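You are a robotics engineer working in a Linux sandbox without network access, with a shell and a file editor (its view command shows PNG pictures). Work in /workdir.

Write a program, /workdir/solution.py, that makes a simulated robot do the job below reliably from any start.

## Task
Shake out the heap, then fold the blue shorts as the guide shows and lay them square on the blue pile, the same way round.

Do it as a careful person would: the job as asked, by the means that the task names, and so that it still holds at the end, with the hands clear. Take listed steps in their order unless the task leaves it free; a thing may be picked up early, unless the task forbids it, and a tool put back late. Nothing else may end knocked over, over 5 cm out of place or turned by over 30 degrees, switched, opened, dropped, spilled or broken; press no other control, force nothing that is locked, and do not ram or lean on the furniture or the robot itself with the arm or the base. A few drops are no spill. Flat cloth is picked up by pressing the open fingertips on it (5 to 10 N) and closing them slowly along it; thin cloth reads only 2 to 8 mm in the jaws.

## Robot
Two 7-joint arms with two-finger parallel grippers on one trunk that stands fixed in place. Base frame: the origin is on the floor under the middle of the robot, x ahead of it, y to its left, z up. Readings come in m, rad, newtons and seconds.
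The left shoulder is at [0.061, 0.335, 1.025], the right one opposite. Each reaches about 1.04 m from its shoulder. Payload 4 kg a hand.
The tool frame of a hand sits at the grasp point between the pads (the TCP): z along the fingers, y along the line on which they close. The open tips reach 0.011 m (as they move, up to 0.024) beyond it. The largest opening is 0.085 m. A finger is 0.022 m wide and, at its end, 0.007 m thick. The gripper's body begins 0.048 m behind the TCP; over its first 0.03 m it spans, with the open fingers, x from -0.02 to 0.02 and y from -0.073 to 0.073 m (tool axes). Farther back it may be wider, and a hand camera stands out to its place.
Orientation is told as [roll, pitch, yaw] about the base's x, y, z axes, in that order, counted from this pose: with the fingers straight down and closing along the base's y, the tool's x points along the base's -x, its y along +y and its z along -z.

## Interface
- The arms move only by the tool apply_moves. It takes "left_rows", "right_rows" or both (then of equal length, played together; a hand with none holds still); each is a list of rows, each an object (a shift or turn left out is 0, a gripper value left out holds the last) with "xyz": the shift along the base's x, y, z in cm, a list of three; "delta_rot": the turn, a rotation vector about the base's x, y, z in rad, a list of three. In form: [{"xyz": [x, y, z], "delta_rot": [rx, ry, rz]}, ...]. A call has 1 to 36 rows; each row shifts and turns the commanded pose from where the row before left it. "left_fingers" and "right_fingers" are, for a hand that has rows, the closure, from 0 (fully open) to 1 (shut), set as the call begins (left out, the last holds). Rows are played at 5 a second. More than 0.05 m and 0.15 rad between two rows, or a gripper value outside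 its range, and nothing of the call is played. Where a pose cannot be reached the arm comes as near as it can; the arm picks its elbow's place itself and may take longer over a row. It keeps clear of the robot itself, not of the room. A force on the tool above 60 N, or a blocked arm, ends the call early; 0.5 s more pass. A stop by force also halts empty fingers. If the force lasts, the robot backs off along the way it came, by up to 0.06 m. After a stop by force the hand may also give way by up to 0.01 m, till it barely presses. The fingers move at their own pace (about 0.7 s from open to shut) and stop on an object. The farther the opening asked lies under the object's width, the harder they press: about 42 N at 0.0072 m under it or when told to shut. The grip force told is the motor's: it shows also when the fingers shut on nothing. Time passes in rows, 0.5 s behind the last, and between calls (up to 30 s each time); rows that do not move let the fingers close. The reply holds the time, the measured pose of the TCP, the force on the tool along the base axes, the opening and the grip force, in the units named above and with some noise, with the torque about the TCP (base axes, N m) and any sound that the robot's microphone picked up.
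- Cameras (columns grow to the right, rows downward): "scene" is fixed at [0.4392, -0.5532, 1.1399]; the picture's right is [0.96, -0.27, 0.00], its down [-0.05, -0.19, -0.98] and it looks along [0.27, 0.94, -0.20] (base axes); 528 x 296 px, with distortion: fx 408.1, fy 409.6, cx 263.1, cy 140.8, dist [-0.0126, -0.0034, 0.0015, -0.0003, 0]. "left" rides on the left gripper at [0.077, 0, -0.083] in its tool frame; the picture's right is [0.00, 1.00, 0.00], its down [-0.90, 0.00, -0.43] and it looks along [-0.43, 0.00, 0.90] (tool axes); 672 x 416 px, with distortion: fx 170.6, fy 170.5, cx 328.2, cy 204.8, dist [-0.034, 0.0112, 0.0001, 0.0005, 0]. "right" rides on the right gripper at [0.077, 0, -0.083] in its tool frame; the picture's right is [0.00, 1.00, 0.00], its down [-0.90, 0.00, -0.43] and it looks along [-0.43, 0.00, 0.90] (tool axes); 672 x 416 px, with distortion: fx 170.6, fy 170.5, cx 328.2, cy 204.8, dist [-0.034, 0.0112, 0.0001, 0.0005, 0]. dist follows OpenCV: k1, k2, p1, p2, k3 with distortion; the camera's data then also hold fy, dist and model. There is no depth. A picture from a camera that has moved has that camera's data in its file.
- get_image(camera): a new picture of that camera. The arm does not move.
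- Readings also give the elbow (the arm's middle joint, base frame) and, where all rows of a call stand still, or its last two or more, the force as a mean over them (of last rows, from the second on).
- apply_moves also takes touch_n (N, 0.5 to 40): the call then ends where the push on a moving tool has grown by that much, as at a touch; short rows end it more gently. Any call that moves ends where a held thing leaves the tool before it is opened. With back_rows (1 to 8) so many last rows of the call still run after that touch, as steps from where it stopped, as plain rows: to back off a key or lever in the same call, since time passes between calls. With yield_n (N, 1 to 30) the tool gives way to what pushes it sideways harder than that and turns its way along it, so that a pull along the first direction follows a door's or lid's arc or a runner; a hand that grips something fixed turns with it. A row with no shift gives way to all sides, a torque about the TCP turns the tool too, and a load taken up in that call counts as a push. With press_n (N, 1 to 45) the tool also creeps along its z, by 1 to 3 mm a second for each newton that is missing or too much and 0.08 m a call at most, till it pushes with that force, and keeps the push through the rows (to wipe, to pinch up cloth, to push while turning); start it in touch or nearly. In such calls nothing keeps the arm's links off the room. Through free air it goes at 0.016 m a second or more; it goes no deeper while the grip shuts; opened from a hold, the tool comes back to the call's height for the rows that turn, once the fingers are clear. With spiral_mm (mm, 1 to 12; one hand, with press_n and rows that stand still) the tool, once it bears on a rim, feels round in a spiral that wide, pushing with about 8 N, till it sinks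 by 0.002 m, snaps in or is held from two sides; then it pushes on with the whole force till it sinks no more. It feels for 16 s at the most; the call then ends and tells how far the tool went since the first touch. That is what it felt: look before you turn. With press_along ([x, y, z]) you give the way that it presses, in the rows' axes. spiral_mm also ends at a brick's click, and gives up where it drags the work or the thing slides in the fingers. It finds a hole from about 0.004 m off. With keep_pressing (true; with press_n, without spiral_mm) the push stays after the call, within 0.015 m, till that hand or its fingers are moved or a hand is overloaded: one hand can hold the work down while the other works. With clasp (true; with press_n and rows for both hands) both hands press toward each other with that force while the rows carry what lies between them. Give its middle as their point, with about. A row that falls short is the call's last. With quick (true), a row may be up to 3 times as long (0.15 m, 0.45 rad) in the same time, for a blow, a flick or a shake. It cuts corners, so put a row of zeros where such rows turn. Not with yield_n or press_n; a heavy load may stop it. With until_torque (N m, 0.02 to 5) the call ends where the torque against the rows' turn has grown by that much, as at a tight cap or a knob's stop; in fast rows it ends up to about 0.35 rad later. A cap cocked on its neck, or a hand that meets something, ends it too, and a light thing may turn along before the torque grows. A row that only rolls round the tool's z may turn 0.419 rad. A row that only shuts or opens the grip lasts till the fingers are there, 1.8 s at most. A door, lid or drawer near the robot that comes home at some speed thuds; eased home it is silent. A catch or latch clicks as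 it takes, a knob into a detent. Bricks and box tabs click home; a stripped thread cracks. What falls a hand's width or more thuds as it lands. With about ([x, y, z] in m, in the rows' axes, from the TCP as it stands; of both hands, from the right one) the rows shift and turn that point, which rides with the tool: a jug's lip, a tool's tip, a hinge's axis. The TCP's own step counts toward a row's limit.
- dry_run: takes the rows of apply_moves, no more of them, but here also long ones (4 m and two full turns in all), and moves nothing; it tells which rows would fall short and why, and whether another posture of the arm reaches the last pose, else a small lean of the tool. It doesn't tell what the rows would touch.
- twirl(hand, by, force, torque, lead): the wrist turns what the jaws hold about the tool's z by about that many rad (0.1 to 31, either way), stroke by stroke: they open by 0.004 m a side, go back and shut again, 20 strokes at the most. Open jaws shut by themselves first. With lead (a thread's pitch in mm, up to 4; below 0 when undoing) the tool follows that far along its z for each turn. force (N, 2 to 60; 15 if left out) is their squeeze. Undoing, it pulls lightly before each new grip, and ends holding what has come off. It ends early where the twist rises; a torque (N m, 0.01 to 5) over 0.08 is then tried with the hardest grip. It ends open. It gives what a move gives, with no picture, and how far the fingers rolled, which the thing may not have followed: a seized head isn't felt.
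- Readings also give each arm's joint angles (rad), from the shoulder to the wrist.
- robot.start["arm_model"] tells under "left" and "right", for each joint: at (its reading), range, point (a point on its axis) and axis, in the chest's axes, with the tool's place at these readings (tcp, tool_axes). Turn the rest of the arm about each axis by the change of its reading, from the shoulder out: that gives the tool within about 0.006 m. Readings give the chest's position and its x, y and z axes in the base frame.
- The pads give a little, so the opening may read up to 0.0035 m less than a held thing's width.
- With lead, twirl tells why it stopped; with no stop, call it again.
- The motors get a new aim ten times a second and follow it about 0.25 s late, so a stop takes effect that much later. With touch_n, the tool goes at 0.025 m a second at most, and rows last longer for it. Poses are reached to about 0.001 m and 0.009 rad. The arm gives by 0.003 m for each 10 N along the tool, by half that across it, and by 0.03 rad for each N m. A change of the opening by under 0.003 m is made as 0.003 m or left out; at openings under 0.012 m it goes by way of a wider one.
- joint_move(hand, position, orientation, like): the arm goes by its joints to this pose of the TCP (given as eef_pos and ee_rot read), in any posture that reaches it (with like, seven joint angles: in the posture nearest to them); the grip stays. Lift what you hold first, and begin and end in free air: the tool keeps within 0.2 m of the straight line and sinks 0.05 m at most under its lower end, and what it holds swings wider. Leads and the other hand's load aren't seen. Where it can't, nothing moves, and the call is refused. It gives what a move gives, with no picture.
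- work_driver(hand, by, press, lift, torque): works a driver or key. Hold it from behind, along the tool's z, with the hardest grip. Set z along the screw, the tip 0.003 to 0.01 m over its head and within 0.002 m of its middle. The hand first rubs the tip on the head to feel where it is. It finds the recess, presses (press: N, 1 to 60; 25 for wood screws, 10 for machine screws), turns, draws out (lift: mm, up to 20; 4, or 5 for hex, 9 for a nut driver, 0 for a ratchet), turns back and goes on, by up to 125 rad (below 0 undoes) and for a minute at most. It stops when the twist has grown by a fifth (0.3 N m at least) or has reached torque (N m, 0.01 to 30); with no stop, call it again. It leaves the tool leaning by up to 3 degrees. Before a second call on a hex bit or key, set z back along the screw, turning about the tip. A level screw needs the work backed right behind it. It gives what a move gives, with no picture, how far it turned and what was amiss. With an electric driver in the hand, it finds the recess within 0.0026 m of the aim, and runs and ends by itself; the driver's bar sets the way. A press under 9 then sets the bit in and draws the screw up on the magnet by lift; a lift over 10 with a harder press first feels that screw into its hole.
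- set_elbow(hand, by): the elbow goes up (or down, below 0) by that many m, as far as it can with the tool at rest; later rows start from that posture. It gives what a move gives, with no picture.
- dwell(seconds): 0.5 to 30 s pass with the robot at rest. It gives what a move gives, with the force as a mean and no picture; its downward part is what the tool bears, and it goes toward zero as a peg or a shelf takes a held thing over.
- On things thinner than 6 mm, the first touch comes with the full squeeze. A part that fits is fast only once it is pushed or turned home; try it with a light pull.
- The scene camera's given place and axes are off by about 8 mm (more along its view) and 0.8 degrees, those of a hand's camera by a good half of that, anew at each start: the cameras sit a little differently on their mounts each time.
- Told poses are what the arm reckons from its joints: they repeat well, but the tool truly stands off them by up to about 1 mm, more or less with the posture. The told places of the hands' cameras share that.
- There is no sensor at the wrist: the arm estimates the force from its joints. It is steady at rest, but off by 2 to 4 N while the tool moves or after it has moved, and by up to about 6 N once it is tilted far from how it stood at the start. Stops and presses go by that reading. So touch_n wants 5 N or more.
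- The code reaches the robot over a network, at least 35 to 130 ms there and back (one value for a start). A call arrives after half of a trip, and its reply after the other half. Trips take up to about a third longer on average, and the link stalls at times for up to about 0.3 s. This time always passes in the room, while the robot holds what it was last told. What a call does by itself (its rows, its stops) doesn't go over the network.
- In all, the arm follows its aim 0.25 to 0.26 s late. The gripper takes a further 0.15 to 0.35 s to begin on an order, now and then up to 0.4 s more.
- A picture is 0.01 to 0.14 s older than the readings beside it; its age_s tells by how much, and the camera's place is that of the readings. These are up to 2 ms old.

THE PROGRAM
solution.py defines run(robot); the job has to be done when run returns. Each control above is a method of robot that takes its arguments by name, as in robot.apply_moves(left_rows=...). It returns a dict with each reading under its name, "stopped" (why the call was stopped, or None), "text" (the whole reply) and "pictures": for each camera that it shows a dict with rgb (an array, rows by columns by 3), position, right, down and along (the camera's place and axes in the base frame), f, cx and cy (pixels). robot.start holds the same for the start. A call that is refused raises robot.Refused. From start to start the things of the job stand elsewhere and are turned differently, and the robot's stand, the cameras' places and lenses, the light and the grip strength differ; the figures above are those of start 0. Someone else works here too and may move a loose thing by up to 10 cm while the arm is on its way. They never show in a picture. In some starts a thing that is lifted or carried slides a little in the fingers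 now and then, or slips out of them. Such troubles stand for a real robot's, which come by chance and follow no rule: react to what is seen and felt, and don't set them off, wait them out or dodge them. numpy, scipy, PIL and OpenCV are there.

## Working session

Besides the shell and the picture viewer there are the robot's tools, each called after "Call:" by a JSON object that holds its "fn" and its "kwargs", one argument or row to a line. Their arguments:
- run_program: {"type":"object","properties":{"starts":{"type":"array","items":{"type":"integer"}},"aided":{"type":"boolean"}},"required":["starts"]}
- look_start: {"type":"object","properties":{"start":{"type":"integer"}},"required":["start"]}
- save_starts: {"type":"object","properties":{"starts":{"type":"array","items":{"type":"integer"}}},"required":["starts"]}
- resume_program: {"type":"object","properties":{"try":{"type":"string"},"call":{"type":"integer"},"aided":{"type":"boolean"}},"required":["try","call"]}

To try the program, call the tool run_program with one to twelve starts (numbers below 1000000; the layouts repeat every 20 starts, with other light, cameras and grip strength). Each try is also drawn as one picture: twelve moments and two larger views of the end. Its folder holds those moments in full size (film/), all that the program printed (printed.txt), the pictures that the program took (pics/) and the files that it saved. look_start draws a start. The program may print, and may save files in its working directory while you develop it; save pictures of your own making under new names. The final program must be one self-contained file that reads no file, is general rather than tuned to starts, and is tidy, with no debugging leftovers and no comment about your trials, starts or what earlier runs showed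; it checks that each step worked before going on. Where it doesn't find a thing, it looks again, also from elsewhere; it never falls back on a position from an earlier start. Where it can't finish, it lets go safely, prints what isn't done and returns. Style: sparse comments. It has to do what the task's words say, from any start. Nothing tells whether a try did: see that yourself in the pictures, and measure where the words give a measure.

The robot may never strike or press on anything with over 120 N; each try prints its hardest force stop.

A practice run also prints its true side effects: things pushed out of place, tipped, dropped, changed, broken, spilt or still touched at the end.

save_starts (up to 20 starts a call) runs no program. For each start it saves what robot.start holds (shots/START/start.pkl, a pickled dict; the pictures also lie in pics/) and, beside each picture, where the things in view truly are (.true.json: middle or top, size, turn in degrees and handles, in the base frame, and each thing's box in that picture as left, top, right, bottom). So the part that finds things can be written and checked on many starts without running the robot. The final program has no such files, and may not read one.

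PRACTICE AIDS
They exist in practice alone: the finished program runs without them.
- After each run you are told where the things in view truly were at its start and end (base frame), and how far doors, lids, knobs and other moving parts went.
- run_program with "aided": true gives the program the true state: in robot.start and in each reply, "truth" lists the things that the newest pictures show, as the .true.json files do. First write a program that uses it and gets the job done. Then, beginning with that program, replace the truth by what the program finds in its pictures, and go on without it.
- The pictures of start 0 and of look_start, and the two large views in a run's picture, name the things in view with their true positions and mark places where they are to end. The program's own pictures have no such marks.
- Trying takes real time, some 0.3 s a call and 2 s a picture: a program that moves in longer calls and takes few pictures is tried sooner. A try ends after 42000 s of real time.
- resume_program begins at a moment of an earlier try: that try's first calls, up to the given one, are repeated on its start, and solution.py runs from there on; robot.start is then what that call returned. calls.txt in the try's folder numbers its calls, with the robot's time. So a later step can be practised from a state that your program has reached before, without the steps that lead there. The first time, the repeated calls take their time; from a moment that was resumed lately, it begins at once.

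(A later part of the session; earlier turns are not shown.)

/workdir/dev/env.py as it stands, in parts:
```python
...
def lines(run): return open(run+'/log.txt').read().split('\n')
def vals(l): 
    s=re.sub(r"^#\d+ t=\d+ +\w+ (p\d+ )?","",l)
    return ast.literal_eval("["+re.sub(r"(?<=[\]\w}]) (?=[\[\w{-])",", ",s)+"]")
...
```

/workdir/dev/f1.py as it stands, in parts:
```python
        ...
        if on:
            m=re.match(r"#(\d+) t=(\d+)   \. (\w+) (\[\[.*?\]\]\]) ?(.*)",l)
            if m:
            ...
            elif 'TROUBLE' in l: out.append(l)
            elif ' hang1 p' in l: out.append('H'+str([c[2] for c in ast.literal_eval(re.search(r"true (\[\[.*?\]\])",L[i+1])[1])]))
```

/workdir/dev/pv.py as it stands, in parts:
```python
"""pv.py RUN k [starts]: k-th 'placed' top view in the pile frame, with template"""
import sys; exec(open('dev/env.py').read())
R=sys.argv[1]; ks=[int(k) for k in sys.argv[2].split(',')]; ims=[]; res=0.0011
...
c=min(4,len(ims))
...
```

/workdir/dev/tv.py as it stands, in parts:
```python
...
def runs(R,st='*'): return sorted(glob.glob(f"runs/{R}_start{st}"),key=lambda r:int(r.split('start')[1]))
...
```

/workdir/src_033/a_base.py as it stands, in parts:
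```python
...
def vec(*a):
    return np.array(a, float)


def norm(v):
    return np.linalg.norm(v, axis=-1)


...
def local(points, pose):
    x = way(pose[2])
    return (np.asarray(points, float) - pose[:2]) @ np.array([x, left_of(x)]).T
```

Call:
{"fn": "run_program", "kwargs": {
  "starts": [0,1,2,3,5,6,9,10,14,15,18,19],
  "aided": true
}}

```text
start 0: the program ran to its end; ended at 398 s after 161 calls; force stops 0; side effects: none; picture: runs/033_start0/film.png
truly, at the start (base frame, m): blue shorts middle [0.641, 0.435, 0.767], its own corners (two of the hem, then the upper outer ends) [[0.619, 0.484, 0.736], [0.604, 0.354, 0.736], [0.617, 0.365, 0.763], [0.591, 0.42, 0.737]], the middle of its top edge [0.672, 0.358, 0.803], 21% lying open; folded blue shorts middle [0.688, -0.013, 0.759], turned -66.0 degrees; folded blue shorts middle [0.669, -0.005, 0.743], turned -67.0 degrees
truly, at the end (base frame, m): blue shorts middle [0.668, -0.004, 0.776], its own corners (two of the hem, then the upper outer ends) [[0.781, -0.128, 0.769], [0.795, -0.13, 0.781], [0.819, 0.005, 0.769], [0.812, 0.023, 0.786]], the middle of its top edge [0.737, 0.185, 0.771], 31% lying open; folded blue shorts middle [0.688, -0.013, 0.759], turned -66.0 degrees; folded blue shorts middle [0.669, -0.005, 0.743], turned -67.0 degrees
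#0 t=0 0 {'bite': 0.056, 'inset': 0.034} begin pick_up take shake_out @111(0.56) spread @136(0.54) pick_up take shake_out @197(0.52) hang_by @227(0.72) spread @251(0.90) fold_legs @295(0.46) fold_onto_pile smooth @344 @398 | OK real 5868

start 1: the program ran to its end; ended at 261 s after 113 calls; force stops 0; side effects: none; picture: runs/033_start1/film.png
truly, at the start (base frame, m): blue shorts middle [0.641, 0.435, 0.767], its own corners (two of the hem, then the upper outer ends) [[0.62, 0.484, 0.736], [0.604, 0.354, 0.736], [0.617, 0.365, 0.763], [0.591, 0.42, 0.737]], the middle of its top edge [0.672, 0.358, 0.803], 21% lying open; folded blue shorts middle [0.639, -0.03, 0.759], turned -91.0 degrees; folded blue shorts middle [0.628, -0.035, 0.743], turned -92.0 degrees
truly, at the end (base frame, m): blue shorts middle [0.629, -0.003, 0.776], its own corners (two of the hem, then the upper outer ends) [[0.712, -0.142, 0.785], [0.686, -0.178, 0.779], [0.772, -0.054, 0.786], [0.78, -0.046, 0.767]], the middle of its top edge [0.773, 0.129, 0.781], 31% lying open; folded blue shorts middle [0.639, -0.03, 0.759], turned -91.0 degrees; folded blue shorts middle [0.628, -0.035, 0.743], turned -92.0 degrees
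#0 t=0 1 {'bite': 0.056, 'inset': 0.046} begin pick_up take shake_out @113(0.66) spread @135(0.91) fold_legs @182(0.46) fold_onto_pile smooth @209 @261 | OK real 3498

start 2: the program ran to its end; ended at 526 s after 230 calls; force stops 0; side effects: none; picture: runs/033_start2/film.png
truly, at the start (base frame, m): blue shorts middle [0.641, 0.435, 0.767], its own corners (two of the hem, then the upper outer ends) [[0.62, 0.484, 0.736], [0.604, 0.354, 0.736], [0.617, 0.365, 0.763], [0.591, 0.42, 0.737]], the middle of its top edge [0.672, 0.358, 0.803], 21% lying open; folded blue shorts middle [0.668, 0.08, 0.759], turned -83.0 degrees; folded blue shorts middle [0.659, 0.079, 0.743], turned -84.0 degrees
truly, at the end (base frame, m): blue shorts middle [0.658, 0.103, 0.777], its own corners (two of the hem, then the upper outer ends) [[0.772, -0.037, 0.76], [0.725, -0.023, 0.768], [0.794, 0.079, 0.799], [0.811, 0.097, 0.778]], the middle of its top edge [0.784, 0.254, 0.778], 32% lying open; folded blue shorts middle [0.668, 0.08, 0.759], turned -83.0 degrees; folded blue shorts middle [0.659, 0.079, 0.743], turned -84.0 degrees
#0 t=0 2 {'bite': 0.056, 'inset': 0.034} begin pick_up take shake_out @117(0.61) spread @140(0.90) fold_legs #82 t=185 TROUBLE the cloth left the fingers recover shake_out @227(0.35) pick_up take shake_out @283(0.42) pick_up take shake_out @335(0.63) hang_by @368(0.56) hang_by @397(0.65) spread @419(0.89) fold_legs @471(0.48) fold_onto_pile smooth @498 | LACK real 7645

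start 3: the program ran to its end; ended at 523 s after 207 calls; force stops 0; side effects: keep shorts is still touched; picture: runs/033_start3/film.png
truly, at the start (base frame, m): blue shorts middle [0.641, 0.435, 0.767], its own corners (two of the hem, then the upper outer ends) [[0.619, 0.484, 0.736], [0.604, 0.354, 0.736], [0.617, 0.365, 0.763], [0.591, 0.42, 0.737]], the middle of its top edge [0.672, 0.358, 0.803], 21% lying open; folded blue shorts middle [0.653, -0.045, 0.759], turned -97.0 degrees; folded blue shorts middle [0.642, -0.041, 0.743], turned -98.0 degrees
truly, at the end (base frame, m): blue shorts middle [0.684, -0.377, 0.742], its own corners (two of the hem, then the upper outer ends) [[0.902, -0.642, 0.757], [0.895, -0.106, 0.755], [0.469, -0.184, 0.739], [0.471, -0.55, 0.742]], the middle of its top edge [0.461, -0.375, 0.737], 86% lying open; folded blue shorts middle [0.653, -0.045, 0.759], turned -97.0 degrees
#0 t=0 3 {'bite': 0.056, 'inset': 0.046} begin pick_up take shake_out @107(0.60) spread @132(0.88) fold_legs @175(0.47) fold_onto_pile smooth @202 @343 pick_up take_off_pile shake_out @399(0.59) spread @424(0.65) hang_by #179 t=443 TROUBLE the cloth left the fingers recover shake_out @506(0.61) spread | LACK real 7075

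start 5: the program ran to its end; ended at 312 s after 122 calls; force stops 0; side effects: none; picture: runs/033_start5/film.png
truly, at the start (base frame, m): blue shorts middle [0.641, 0.435, 0.767], its own corners (two of the hem, then the upper outer ends) [[0.619, 0.484, 0.736], [0.604, 0.354, 0.736], [0.617, 0.365, 0.763], [0.591, 0.42, 0.737]], the middle of its top edge [0.672, 0.358, 0.803], 21% lying open; folded blue shorts middle [0.667, 0.056, 0.759], turned -82.0 degrees; folded blue shorts middle [0.659, 0.055, 0.743], turned -83.0 degrees
truly, at the end (base frame, m): blue shorts middle [0.654, 0.071, 0.776], its own corners (two of the hem, then the upper outer ends) [[0.763, -0.061, 0.773], [0.715, -0.09, 0.769], [0.799, 0.043, 0.788], [0.795, 0.047, 0.777]], the middle of its top edge [0.771, 0.226, 0.77], 31% lying open; folded blue shorts middle [0.667, 0.055, 0.759], turned -82.0 degrees; folded blue shorts middle [0.659, 0.055, 0.743], turned -83.0 degrees
#0 t=0 5 {'bite': 0.056, 'inset': 0.046} begin pick_up take shake_out #37 t=113 TROUBLE the cloth left the fingers recover shake_out @160(0.62) spread @187(0.90) fold_legs @232(0.47) fold_onto_pile smooth @259 @312 | OK real 4756

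start 6: the program ran to its end; ended at 520 s after 225 calls; force stops 0; side effects: keep shorts is still touched; picture: runs/033_start6/film.png
truly, at the start (base frame, m): blue shorts middle [0.641, 0.435, 0.767], its own corners (two of the hem, then the upper outer ends) [[0.62, 0.484, 0.736], [0.604, 0.354, 0.736], [0.617, 0.365, 0.763], [0.591, 0.42, 0.737]], the middle of its top edge [0.672, 0.358, 0.803], 21% lying open; folded blue shorts middle [0.682, -0.024, 0.759], turned -81.0 degrees; folded blue shorts middle [0.673, -0.023, 0.743], turned -82.0 degrees
truly, at the end (base frame, m): blue shorts middle [0.678, -0.337, 0.744], its own corners (two of the hem, then the upper outer ends) [[0.913, -0.605, 0.747], [0.892, -0.054, 0.751], [0.454, -0.144, 0.742], [0.466, -0.527, 0.736]], the middle of its top edge [0.454, -0.335, 0.739], 88% lying open; folded blue shorts middle [0.682, -0.024, 0.759], turned -81.0 degrees
#0 t=0 6 {'bite': 0.056, 'inset': 0.034} begin pick_up take shake_out @116(0.56) spread @140(0.89) fold_legs @176(0.47) fold_onto_pile smooth @205 pick_up take_off_pile shake_out @263(0.53) hang_by @292(0.63) hang_by @323(0.56) pick_up take shake_out @375(0.30) pick_up take shake_out @428(0.37) pick_up take shake_out @479(0.72) spread @502(0.87) spread | LACK real 7694

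start 9: the program ran to its end; ended at 528 s after 228 calls; force stops 0; side effects: none; picture: runs/033_start9/film.png
truly, at the start (base frame, m): blue shorts middle [0.641, 0.435, 0.767], its own corners (two of the hem, then the upper outer ends) [[0.619, 0.484, 0.736], [0.604, 0.354, 0.736], [0.617, 0.365, 0.763], [0.591, 0.42, 0.737]], the middle of its top edge [0.672, 0.358, 0.803], 21% lying open; folded blue shorts middle [0.662, -0.026, 0.759], turned -85.0 degrees; folded blue shorts middle [0.653, -0.028, 0.743], turned -86.0 degrees
truly, at the end (base frame, m): blue shorts middle [0.647, -0.002, 0.777], its own corners (two of the hem, then the upper outer ends) [[0.691, -0.147, 0.777], [0.743, -0.148, 0.779], [0.798, -0.04, 0.777], [0.786, -0.031, 0.794]], the middle of its top edge [0.785, 0.143, 0.784], 31% lying open; folded blue shorts middle [0.662, -0.026, 0.759], turned -85.0 degrees; folded blue shorts middle [0.653, -0.028, 0.743], turned -86.0 degrees
#0 t=0 9 {'bite': 0.056, 'inset': 0.046} begin pick_up take shake_out @133(0.56) hang_by @166(0.54) hang_by @196(0.69) spread @217(0.86) fold_legs @256(0.45) fold_onto_pile smooth @288 pick_up take_off_pile shake_out @346(0.51) hang_by @379(0.71) spread @400(0.86) spread @421(0.87) fold_legs @471(0.46) fold_onto_pile smooth @500 | LACK real 7644

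start 10: the program ran to its end; ended at 359 s after 140 calls; force stops 0; side effects: none; picture: runs/033_start10/film.png
truly, at the start (base frame, m): blue shorts middle [0.641, 0.435, 0.767], its own corners (two of the hem, then the upper outer ends) [[0.62, 0.484, 0.736], [0.604, 0.354, 0.736], [0.617, 0.365, 0.763], [0.591, 0.42, 0.737]], the middle of its top edge [0.672, 0.358, 0.803], 21% lying open; folded blue shorts middle [0.664, -0.012, 0.759], turned -76.0 degrees; folded blue shorts middle [0.653, -0.009, 0.743], turned -77.0 degrees
truly, at the end (base frame, m): blue shorts middle [0.646, 0.006, 0.776], its own corners (two of the hem, then the upper outer ends) [[0.764, -0.135, 0.775], [0.726, -0.148, 0.768], [0.786, 0.002, 0.793], [0.799, 0.007, 0.781]], the middle of its top edge [0.744, 0.175, 0.774], 32% lying open; folded blue shorts middle [0.664, -0.012, 0.759], turned -76.0 degrees; folded blue shorts middle [0.653, -0.009, 0.743], turned -77.0 degrees
#0 t=0 10 {'bite': 0.056, 'inset': 0.034} begin pick_up take shake_out @112(0.62) spread @139(0.90) fold_legs @187(0.46) fold_onto_pile smooth @214 @358 | OK real 4470

start 14: the program ran to its end; ended at 520 s after 219 calls; force stops 0; side effects: none; picture: runs/033_start14/film.png
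truly, at the start (base frame, m): blue shorts middle [0.641, 0.435, 0.767], its own corners (two of the hem, then the upper outer ends) [[0.619, 0.484, 0.736], [0.604, 0.354, 0.736], [0.617, 0.365, 0.763], [0.591, 0.42, 0.737]], the middle of its top edge [0.672, 0.358, 0.803], 21% lying open; folded blue shorts middle [0.658, 0.056, 0.759], turned -88.0 degrees; folded blue shorts middle [0.647, 0.051, 0.743], turned -89.0 degrees
truly, at the end (base frame, m): blue shorts middle [0.648, 0.074, 0.779], its own corners (two of the hem, then the upper outer ends) [[0.703, -0.087, 0.773], [0.734, -0.052, 0.779], [0.781, 0.046, 0.768], [0.791, 0.041, 0.791]], the middle of its top edge [0.791, 0.22, 0.782], 31% lying open; folded blue shorts middle [0.658, 0.055, 0.759], turned -88.0 degrees; folded blue shorts middle [0.647, 0.051, 0.743], turned -89.0 degrees
#0 t=0 14 {'bite': 0.056, 'inset': 0.034} begin pick_up take shake_out #20 t=48 TROUBLE the cloth left the fingers recover @50(0.29) pick_up take shake_out @124(0.65) spread @146(0.84) spread @170(0.82) fold_legs @212(0.50) fold_onto_pile pick_up take shake_out @270(0.67) hang_by @301(0.72) spread @324(0.90) fold_legs @367(0.45) fold_onto_pile smooth @394 | LACK real 6813

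start 15: the program ran to its end; ended at 288 s after 126 calls; force stops 0; side effects: none; picture: runs/033_start15/film.png
truly, at the start (base frame, m): blue shorts middle [0.641, 0.435, 0.767], its own corners (two of the hem, then the upper outer ends) [[0.619, 0.484, 0.736], [0.604, 0.354, 0.736], [0.617, 0.365, 0.763], [0.591, 0.42, 0.737]], the middle of its top edge [0.672, 0.358, 0.803], 21% lying open; folded blue shorts middle [0.668, 0.036, 0.759], turned -84.0 degrees; folded blue shorts middle [0.658, 0.035, 0.743], turned -85.0 degrees
truly, at the end (base frame, m): blue shorts middle [0.654, 0.058, 0.777], its own corners (two of the hem, then the upper outer ends) [[0.754, -0.096, 0.778], [0.722, -0.105, 0.769], [0.801, 0.038, 0.795], [0.812, 0.054, 0.773]], the middle of its top edge [0.768, 0.219, 0.787], 32% lying open; folded blue shorts middle [0.668, 0.036, 0.759], turned -84.0 degrees; folded blue shorts middle [0.659, 0.035, 0.743], turned -85.0 degrees
#0 t=0 15 {'bite': 0.056, 'inset': 0.046} begin pick_up take shake_out @111(0.49) hang_by @140(0.62) spread @164(0.89) fold_legs @207(0.47) fold_onto_pile smooth @238 @288 | OK real 4036

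start 18: the program ran to its end; ended at 521 s after 220 calls; force stops 0; side effects: none; picture: runs/033_start18/film.png
truly, at the start (base frame, m): blue shorts middle [0.641, 0.435, 0.767], its own corners (two of the hem, then the upper outer ends) [[0.619, 0.484, 0.736], [0.604, 0.354, 0.736], [0.617, 0.365, 0.763], [0.591, 0.42, 0.737]], the middle of its top edge [0.672, 0.358, 0.803], 21% lying open; folded blue shorts middle [0.674, 0.011, 0.759], turned -88.0 degrees; folded blue shorts middle [0.664, 0.007, 0.743], turned -89.0 degrees
truly, at the end (base frame, m): blue shorts middle [0.662, 0.039, 0.777], its own corners (two of the hem, then the upper outer ends) [[0.713, -0.106, 0.774], [0.741, -0.123, 0.774], [0.815, 0.021, 0.789], [0.795, 0.005, 0.773]], the middle of its top edge [0.79, 0.18, 0.78], 31% lying open; folded blue shorts middle [0.675, 0.011, 0.759], turned -88.0 degrees; folded blue shorts middle [0.664, 0.007, 0.743], turned -89.0 degrees
#0 t=0 18 {'bite': 0.056, 'inset': 0.034} begin pick_up take shake_out @114(0.55) hang_by @145(0.71) spread @168(0.88) fold_legs @215(0.47) fold_onto_pile smooth @245 pick_up take_off_pile shake_out @303(0.51) hang_by @335(0.75) spread @358(0.88) fold_legs @404(0.45) fold_onto_pile smooth @432 | LACK real 7060

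start 19: the program ran to its end; ended at 521 s after 248 calls; force stops 0; side effects: keep shorts is still touched; picture: runs/033_start19/film.png
truly, at the start (base frame, m): blue shorts middle [0.641, 0.435, 0.767], its own corners (two of the hem, then the upper outer ends) [[0.619, 0.484, 0.736], [0.604, 0.354, 0.736], [0.617, 0.365, 0.763], [0.591, 0.42, 0.737]], the middle of its top edge [0.672, 0.358, 0.803], 21% lying open; folded blue shorts middle [0.659, 0.049, 0.759], turned -99.0 degrees; folded blue shorts middle [0.65, 0.054, 0.743], turned -100.0 degrees
truly, at the end (base frame, m): blue shorts middle [0.68, -0.333, 0.741], its own corners (two of the hem, then the upper outer ends) [[0.869, -0.567, 0.737], [0.903, -0.034, 0.755], [0.46, -0.155, 0.744], [0.45, -0.507, 0.741]], the middle of its top edge [0.457, -0.325, 0.746], 87% lying open; folded blue shorts middle [0.661, 0.05, 0.759], turned -99.0 degrees; folded blue shorts middle [0.651, 0.055, 0.743], turned -100.0 degrees
#0 t=0 19 {'bite': 0.056, 'inset': 0.046} begin pick_up take shake_out #29 t=72 TROUBLE the cloth left the fingers recover @75(0.25) pick_up take_off_pile #43 t=91 TROUBLE a pinch caught no cloth recover @97(0.25) pick_up take_off_pile #58 t=111 TROUBLE a pinch caught no cloth recover @117(0.25) pick_up take_off_pile #74 t=134 TROUBLE a pinch caught no cloth recover @140(0.25) pick_up take_off_pile shake_out @201(0.65) hang_by @228(0.55) hang_by @258(0.67) spread @282(0.90) fold_legs @326(0.46) fold_onto_pile smooth @354 pick_up take_off_pile shake_out @437(0.41) pick_up take shake_out @493(0.67) spread @517(0.87) spread | LACK real 7157
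```

```bash
cd /workdir && cat > dev/pl.py <<'E'
import sys; exec(open('dev/env.py').read())
R=sys.argv[1]
for r in tv.runs(R):
    ls=lines(r); o=[]
    tp=[l for l in ls if 'true [[[' in l]
    pose=None
    if tp: c,yaw=ast.literal_eval(tp[0].split('true ')[1])[0]; pose=vec(c[0],c[1],np.radians(yaw+90))
    for i,l in enumerate(ls):
        m=re.match(r"#\d+ t=(\d+) (laid2|placed|pat|side) p",l)
        if m:
            z=ls[i+1].split()[-1] if 'true' in ls[i+1] else '?'
            if m[2]=='placed':
                v=vals(l); o.append(f"\n    t{m[1]} out {np.round(np.array(v[0][::2])*1000).astype(int).tolist()} b{v[1]:.2f} z{z}")
                if pose is not None and z!='?':
                    t=ast.literal_eval('['+re.sub(r"\] \[","], [",re.search(r"true (\[\[.*\])",ls[i+1])[1])+']')
                    o.append(str(np.round(local(np.array(t[0]+[t[1]])[:,:2],pose)*1000).astype(int).tolist()).replace(' ',''))
            elif m[2]=='side': o.append(f"{z}({vals(l)[0][0]:.3f},{vals(l)[0][1]:.3f})")
    print(r.split('start')[1],' '.join(o))
E
python3 dev/pl.py 033; python3 dev/pv.py 033 0
```

```text
0 
    t344 out [-2, -1, -4, 6] b1.00 z0.803 [[40,-139],[50,-149],[125,-36],[128,-17],[124,161]] 0.793(0.792,0.794) 
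    t398 out [-5, -2, -5, 5] b1.00 z0.793 [[38,-143],[50,-150],[127,-37],[128,-18],[125,161]]
1 
    t209 out [4, 12, -1, -4] b0.98 z0.801 [[76,-111],[51,-146],[133,-20],[141,-16],[133,159]] 0.794(0.796,0.794) 
    t261 out [4, 12, -2, -4] b0.98 z0.794 [[75,-111],[50,-147],[133,-22],[141,-14],[131,161]]
2 
    t498 out [14, 10, 2, -8] b1.00 z0.81 [[90,-129],[45,-109],[121,-14],[142,0],[137,157]]
3 
    t202 out [11, 19, 1, -11] b1.00 z0.804 [[78,-106],[35,-130],[144,0],[137,-6],[137,162]] 0.802(0.801,0.797) 0.801(0.800,0.796) 0.801(0.800,0.797) 
    t343 out [11, 20, -3, -12] b1.00 z0.801 [[76,-109],[36,-135],[145,0],[137,-6],[133,164]]
5 
    t259 out [2, -7, -6, -2] b1.00 z0.807 [[82,-126],[27,-149],[129,-29],[127,-27],[128,154]] 0.796(0.794,0.793) 
    t312 out [0, -6, -5, 1] b1.00 z0.796 [[79,-129],[27,-151],[129,-31],[126,-27],[127,154]]
6 
    t205 out [25, 5, -4, -5] b1.00 z0.811 [[68,-104],[26,-134],[146,-24],[146,-4],[137,88]]
9 
    t288 out [23, 51, -1, -13] b1.00 z0.805 [[171,87],[49,-104],[133,0],[162,136],[118,177]] 
    t500 out [4, -3, -1, -12] b0.83 z0.807 [[17,-133],[72,-127],[129,-23],[118,-9],[139,150]]
10 
    t214 out [9, 7, 0, 3] b1.00 z0.807 [[70,-140],[34,-146],[125,-16],[135,-13],[124,160]] 0.801(0.800,0.797) 0.8(0.800,0.797) 0.8(0.800,0.797) 
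    t358 out [7, 11, 0, 4] b1.00 z0.8 [[67,-144],[27,-147],[122,-16],[136,-14],[123,162]]
14 
    t394 out [9, 5, -3, -6] b0.99 z0.814 [[43,-140],[72,-110],[122,-15],[133,-14],[140,155]] 0.809(0.812,0.810) 0.808(0.811,0.809)
15 
    t238 out [4, 12, -5, 0] b1.00 z0.804 [[75,-139],[42,-142],[133,-14],[145,2],[118,169]] 0.797(0.794,0.792) 
    t288 out [3, 13, -4, 4] b1.00 z0.797 [[72,-140],[39,-146],[132,-12],[145,3],[119,172]]
18 
    t245 out [24, 40, -3, -11] b0.92 z0.803 [[80,84],[12,-113],[137,-15],[153,109],[135,164]] 
    t432 out [8, 16, -2, -6] b1.00 z0.803 [[44,-123],[63,-136],[142,5],[122,-11],[123,163]] 0.798(0.823,0.796) 0.797(0.821,0.795)
19 
    t354 out [23, 40, 2, -11] b1.00 z0.803 [[87,72],[73,-116],[124,-10],[159,125],[126,168]]
```

View /workdir/v/b.png

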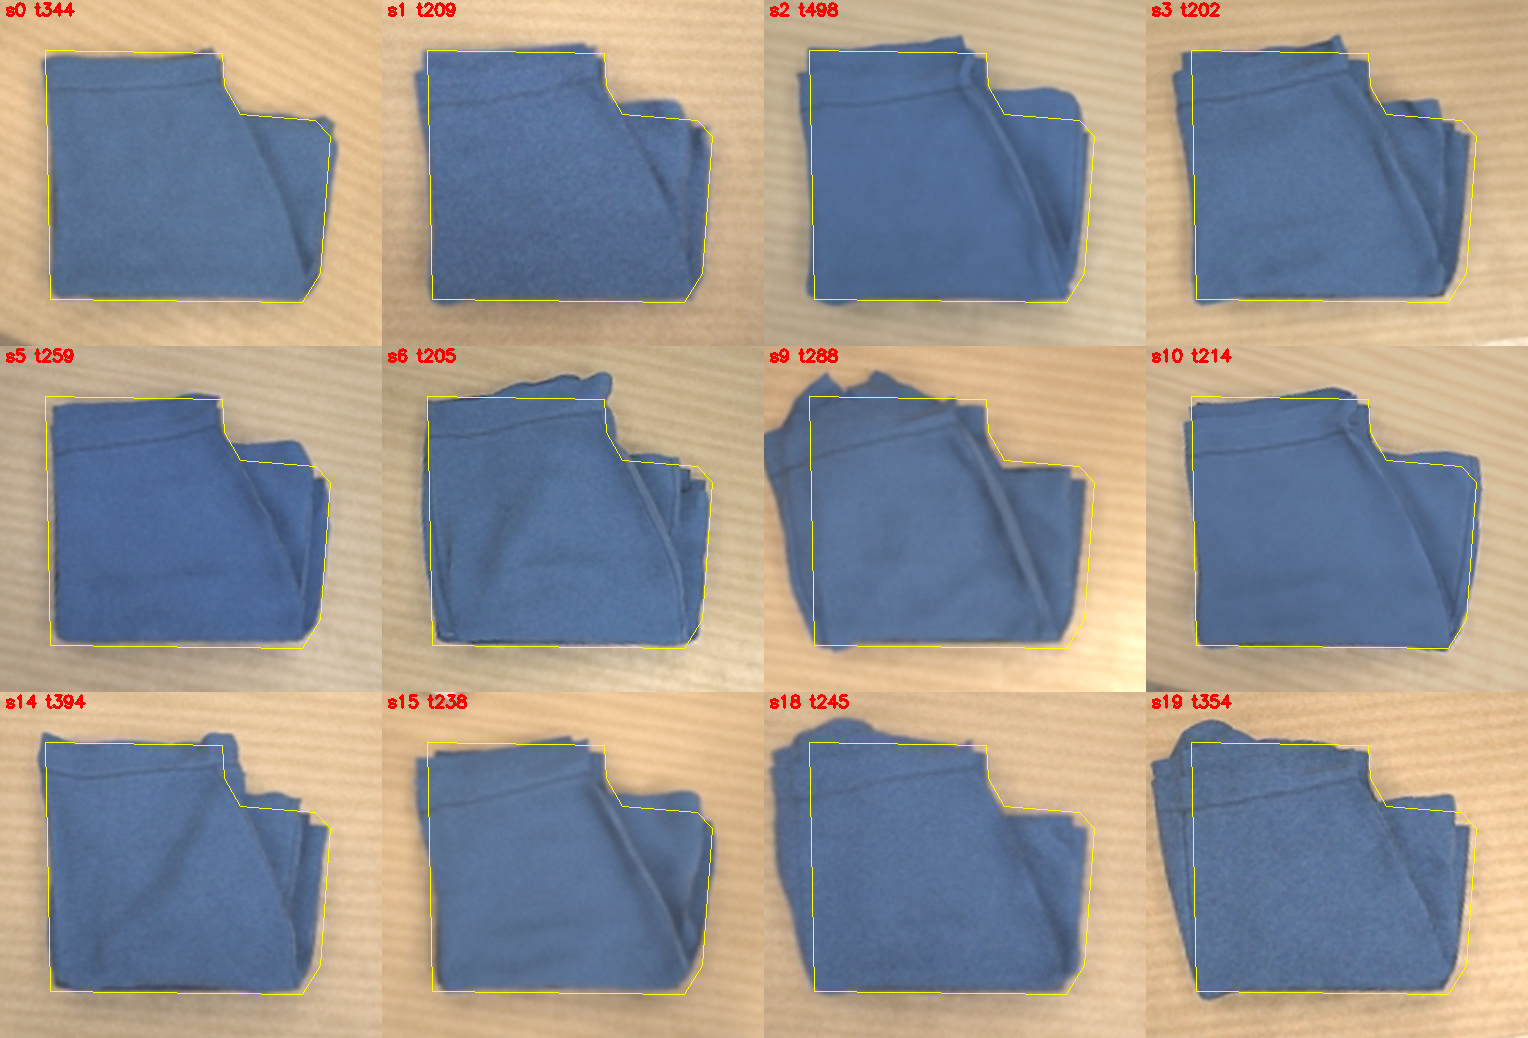

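```bash
cd /workdir && cat > dev/f2.py <<'E'
import sys; exec(open('dev/env.py').read())
for R in sys.argv[1].split(','):
  for r in tv.runs(R):
    ls=lines(r); on=False
    for i,l in enumerate(ls):
        if re.match(r"#\d+ t=\d+ fold2 p",l):
            v=vals(l)
            if v[1] is None: continue
            pose=np.array(v[1][0]); m=re.search(r"true (\[\[.*?\]\])",ls[i+1]); on=True
            t=np.array(ast.literal_eval(m[1])); lo=np.argsort(t[:2,2]); c=np.round(local(t[:,:2],pose)*1000).astype(int)
            out=[l.split()[0],'H',c[:2].tolist(),'w%d'%(1000*norm(np.array(v[1][1][0])-v[1][1][1]))]; continue
        if on:
            m=re.match(r"#(\d+) t=(\d+)   \. (\w+) (\[\[.*?\]\]\]) ?(.*)",l)
            if m:
                d=ast.literal_eval(m[4])
                if d[0][1]<25: out.append('[%.1f|%.1f z%d]'%(d[0][1],d[1][1],1000*d[1][0][2]-700))
            if re.match(r"#\d+ t=\d+ hang2 p",l):
                t=np.array(ast.literal_eval(re.search(r"true (\[\[.*?\]\])",ls[i+1])[1])); out.append('DROP' if t[:2,2].min()<0.83 else 'ok')
            if ' laid2 ' in l or ' STEP ' in l: on=False; print(r[5:].replace('_start',':').ljust(7),*out)
E
python3 dev/f2.py 027,030,033 | sed 's/, /,/g'; python3 dev/tv.py 033 '9:fold2:0,18:fold2:0,19:fold2:0,6:fold2:0,14:fold2:1,0:fold2:0,5:fold2:0,3:fold2:0' 0.38,0.85,-0.78,-0.08 0.0016
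```

```text
027:0   #76 H [[459,257],[440,285]] w270 [9.9|9.1 z63] [6.5|8.4 z389] ok [6.1|8.0 z98]
027:2   #74 H [[463,271],[431,285]] w265 [9.6|11.6 z64] [8.1|10.8 z390] ok [7.5|10.0 z100]
027:3   #75 H [[461,266],[445,283]] w245 [9.2|9.6 z65] [5.6|7.5 z390] ok [5.6|7.5 z99]
027:5   #131 H [[467,282],[429,287]] w275 [7.2|9.4 z63] [6.5|8.3 z389] ok [6.1|7.6 z98]
027:6   #74 H [[462,263],[443,288]] w271 [11.1|8.1 z64] [7.8|7.0 z387] ok [7.8|7.0 z97]
027:9   #117 H [[459,267],[439,285]] w263 [8.9|11.8 z64] [7.0|8.1 z389] ok [7.0|7.8 z97]
027:10  #110 H [[446,261],[190,249]] w240 [12.0|7.2 z67] [6.7|6.7 z389] DROP [6.7|6.7 z97]
027:11  #75 H [[457,251],[294,299]] w292 [10.5|11.9 z63] [8.4|7.7 z389] DROP [8.4|7.7 z96]
030:1   #82 H [[469,227],[464,288]] w265 [8.5|14.0 z64] [7.5|10.0 z392] DROP [7.5|10.0 z97]
030:4   #82 H [[478,232],[448,292]] w269 [10.8|10.3 z64] [9.2|9.7 z389] ok [9.2|9.7 z96]
030:7   #80 H [[474,248],[456,289]] w268 [8.5|10.8 z64] [7.1|7.6 z390] ok [7.1|6.4 z99]
030:8   #76 H [[478,254],[464,278]] w264 [10.7|12.6 z63] [9.6|7.0 z390] ok [9.6|7.0 z95]
030:10  #80 H [[482,260],[438,287]] w273 [11.2|9.2 z63] [10.8|7.9 z387] ok [10.0|7.6 z99]
030:11  #76 H [[473,272],[447,279]] w262 [10.5|7.7 z63] [8.8|6.6 z389] ok [8.8|6.6 z99]
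030:12  #90 H [[478,269],[456,275]] w255 [9.5|8.8 z65] [8.8|6.8 z389] ok [8.3|6.8 z97]
030:13  #135 H [[472,238],[464,277]] w268 [8.8|8.5 z63] [8.0|8.0 z390] ok [8.0|8.5 z97]
030:15  #95 H [[446,197],[456,262]] w254 [7.6|8.4 z63] [6.7|8.0 z390] ok [6.7|7.1 z99]
030:16  #81 H [[478,237],[462,275]] w258 [8.7|8.7 z64] [6.4|6.1 z393] ok [6.4|5.2 z98]
030:17  #94 H [[479,255],[465,286]] w261 [7.6|8.9 z63] [6.9|6.9 z390] ok [6.9|6.9 z100]
033:0   #128 H [[468,266],[471,276]] w263 [9.9|6.8 z63] [9.1|6.8 z386] ok [9.1|6.8 z98]
033:1   #82 H [[468,227],[468,283]] w269 [9.5|8.8 z63] [7.5|7.5 z391] ok [7.5|7.3 z101]
033:2   #211 H [[485,283],[476,263]] w258 [9.2|10.4 z65] [7.2|9.6 z390] ok [7.2|9.6 z98]
033:3   #81 H [[473,261],[451,282]] w265 [9.6|8.5 z64] [8.1|6.8 z391] ok [8.1|6.8 z99]
033:5   #91 H [[479,261],[445,285]] w275 [10.4|6.8 z63] [9.4|6.5 z389] ok [9.4|6.5 z98]
033:6   #76 H [[468,238],[447,270]] w255 [9.6|10.7 z65] [6.3|9.6 z389] ok [6.3|9.6 z96]
033:9   #108 H [[459,208],[464,258]] w254 [9.6|8.9 z64] [7.0|7.0 z389] DROP [7.0|3.7 z96]
033:9   #209 H [[449,285],[482,275]] w261 [9.6|7.8 z64] [7.0|7.0 z388] ok [6.7|7.0 z98]
033:10  #83 H [[462,245],[459,279]] w271 [10.0|8.4 z64] [8.4|7.6 z390] ok [8.4|7.6 z97]
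033:14  #173 H [[461,276],[474,242]] w254 [7.7|12.2 z65] [6.4|9.0 z389] ok [6.4|8.3 z97]
033:15  #94 H [[480,276],[470,280]] w260 [10.5|9.7 z64] [8.8|8.0 z389] ok [8.8|6.7 z99]
033:18  #94 H [[484,265],[431,272]] w269 [11.5|12.5 z64] [6.7|9.1 z392] DROP [6.7|9.1 z95]
033:18  #181 H [[466,272],[474,266]] w252 [10.3|10.8 z63] [9.6|7.7 z390] ok [9.6|6.7 z98]
033:19  #168 H [[444,212],[473,283]] w262 [9.6|10.4 z64] [8.8|8.8 z390] DROP [8.4|8.8 z96]
```

View /workdir/v/b.png

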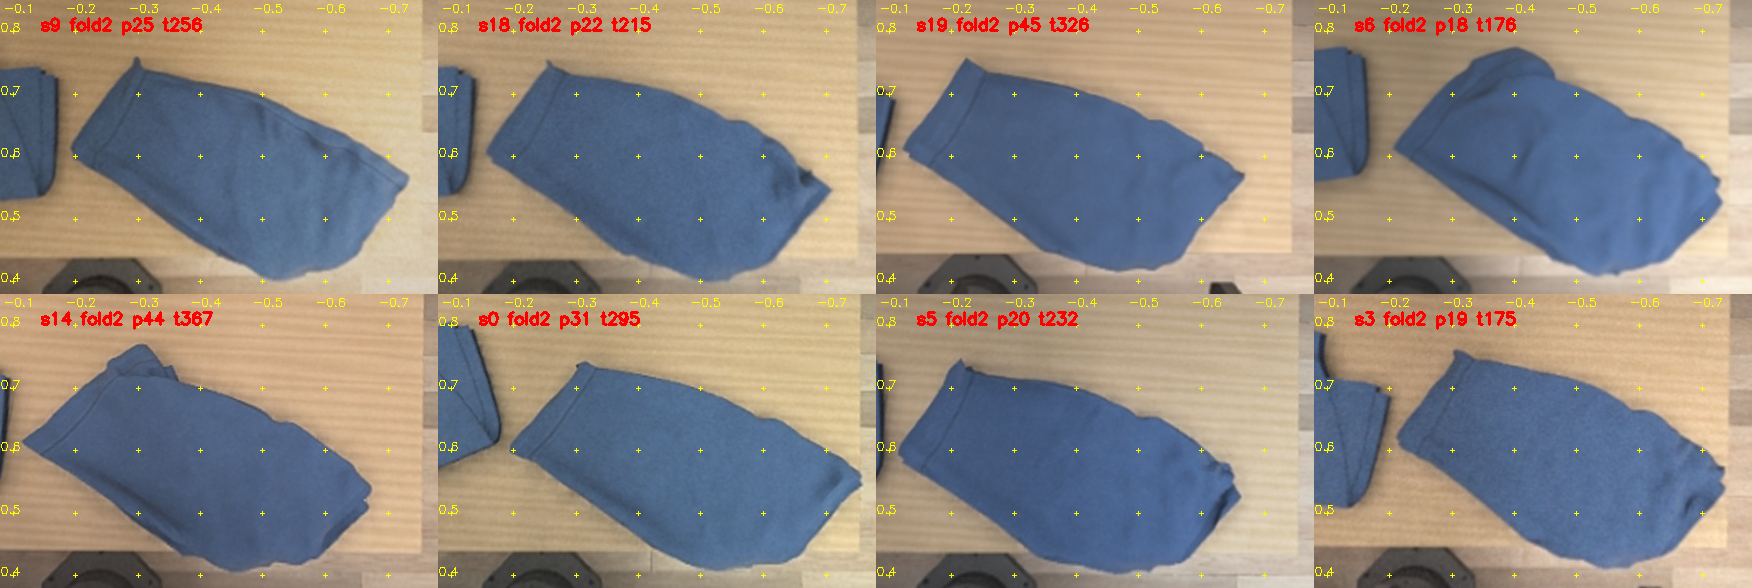

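```bash
cd /workdir && wc -l src/*.py && cat src/a_base.py
```

```text
   74 src/a_base.py
  253 src/b_see.py
  224 src/c_arm.py
  401 src/d_job.py
   16 src/e_run.py
   68 src/y_dbg.py
   18 src/z_cal.py
   48 src/z_dry.py
   33 src/z_exp.py
   63 src/z_pin.py
   31 src/z_reach.py
   30 src/z_res.py
 1259 total
"""Shakes out a heap of shorts, folds them as the guide shows and lays them on their pile."""
import re
from functools import partial
from itertools import cycle

import cv2
import numpy as np
from scipy.ndimage import binary_closing, gaussian_filter1d, label, map_coordinates, maximum_filter1d, median_filter
from scipy.spatial.transform import Rotation

HANDS = ("left", "right")
OTHER = {"left": "right", "right": "left"}
SIDE = {"left": 1.0, "right": -1.0}
TABLE, PILE_TOP = 0.735, 0.767
FLAT = PILE_TOP + 0.033
NEAR_EDGE, RIGHT_EDGE = 0.43, -0.74
OPENING = 0.085

# A folded pair seen from above: x toward the waistband, y toward the centre seam.
FOLD_X, BAND_X = -0.139, 0.134
FOLDED = np.array([[-0.139, 0.155], [0.135, 0.160], [0.132, -0.034], [0.095, -0.036], [0.065, -0.054],
                   [0.058, -0.136], [0.04, -0.153], [-0.11, -0.142], [-0.142, -0.122]])
# Leg on leg: x from the waistband toward the hems, y from the centre seam toward the side.
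HALVED = np.array([[0, 0], [0.002, 0.18], [0.035, 0.184], [0.1, 0.217], [0.18, 0.248], [0.24, 0.265], [0.285, 0.27],
                   [0.32, 0.283], [0.42, 0.289], [0.479, 0.283], [0.467, 0.03], [0.29, 0.002]])
BAND_WIDTH = 0.038
SECOND_FOLD = np.array([0.266, 0, np.pi / 2 - 0.05])


class Trouble(Exception):
    """A step did not work."""


def vec(*a):
    return np.array(a, float)


def norm(v):
    return np.linalg.norm(v, axis=-1)


def unit(v):
    return np.asarray(v, float) / (norm(v)[..., None] + 1e-12)


def way(angle):
    return np.stack([np.cos(angle), np.sin(angle)], -1)


def heading(v):
    return float(np.arctan2(v[1], v[0]))


def left_of(v):
    return np.stack([-v[..., 1], v[..., 0]], -1)


def wrap(angle):
    return (angle + np.pi) % (2 * np.pi) - np.pi


def at(xy, z):
    return vec(xy[0], xy[1], z)


def place(points, pose):
    x = way(pose[2])
    return np.asarray(points, float) @ np.array([x, left_of(x)]) + pose[:2]


def local(points, pose):
    x = way(pose[2])
    return (np.asarray(points, float) - pose[:2]) @ np.array([x, left_of(x)]).T
```

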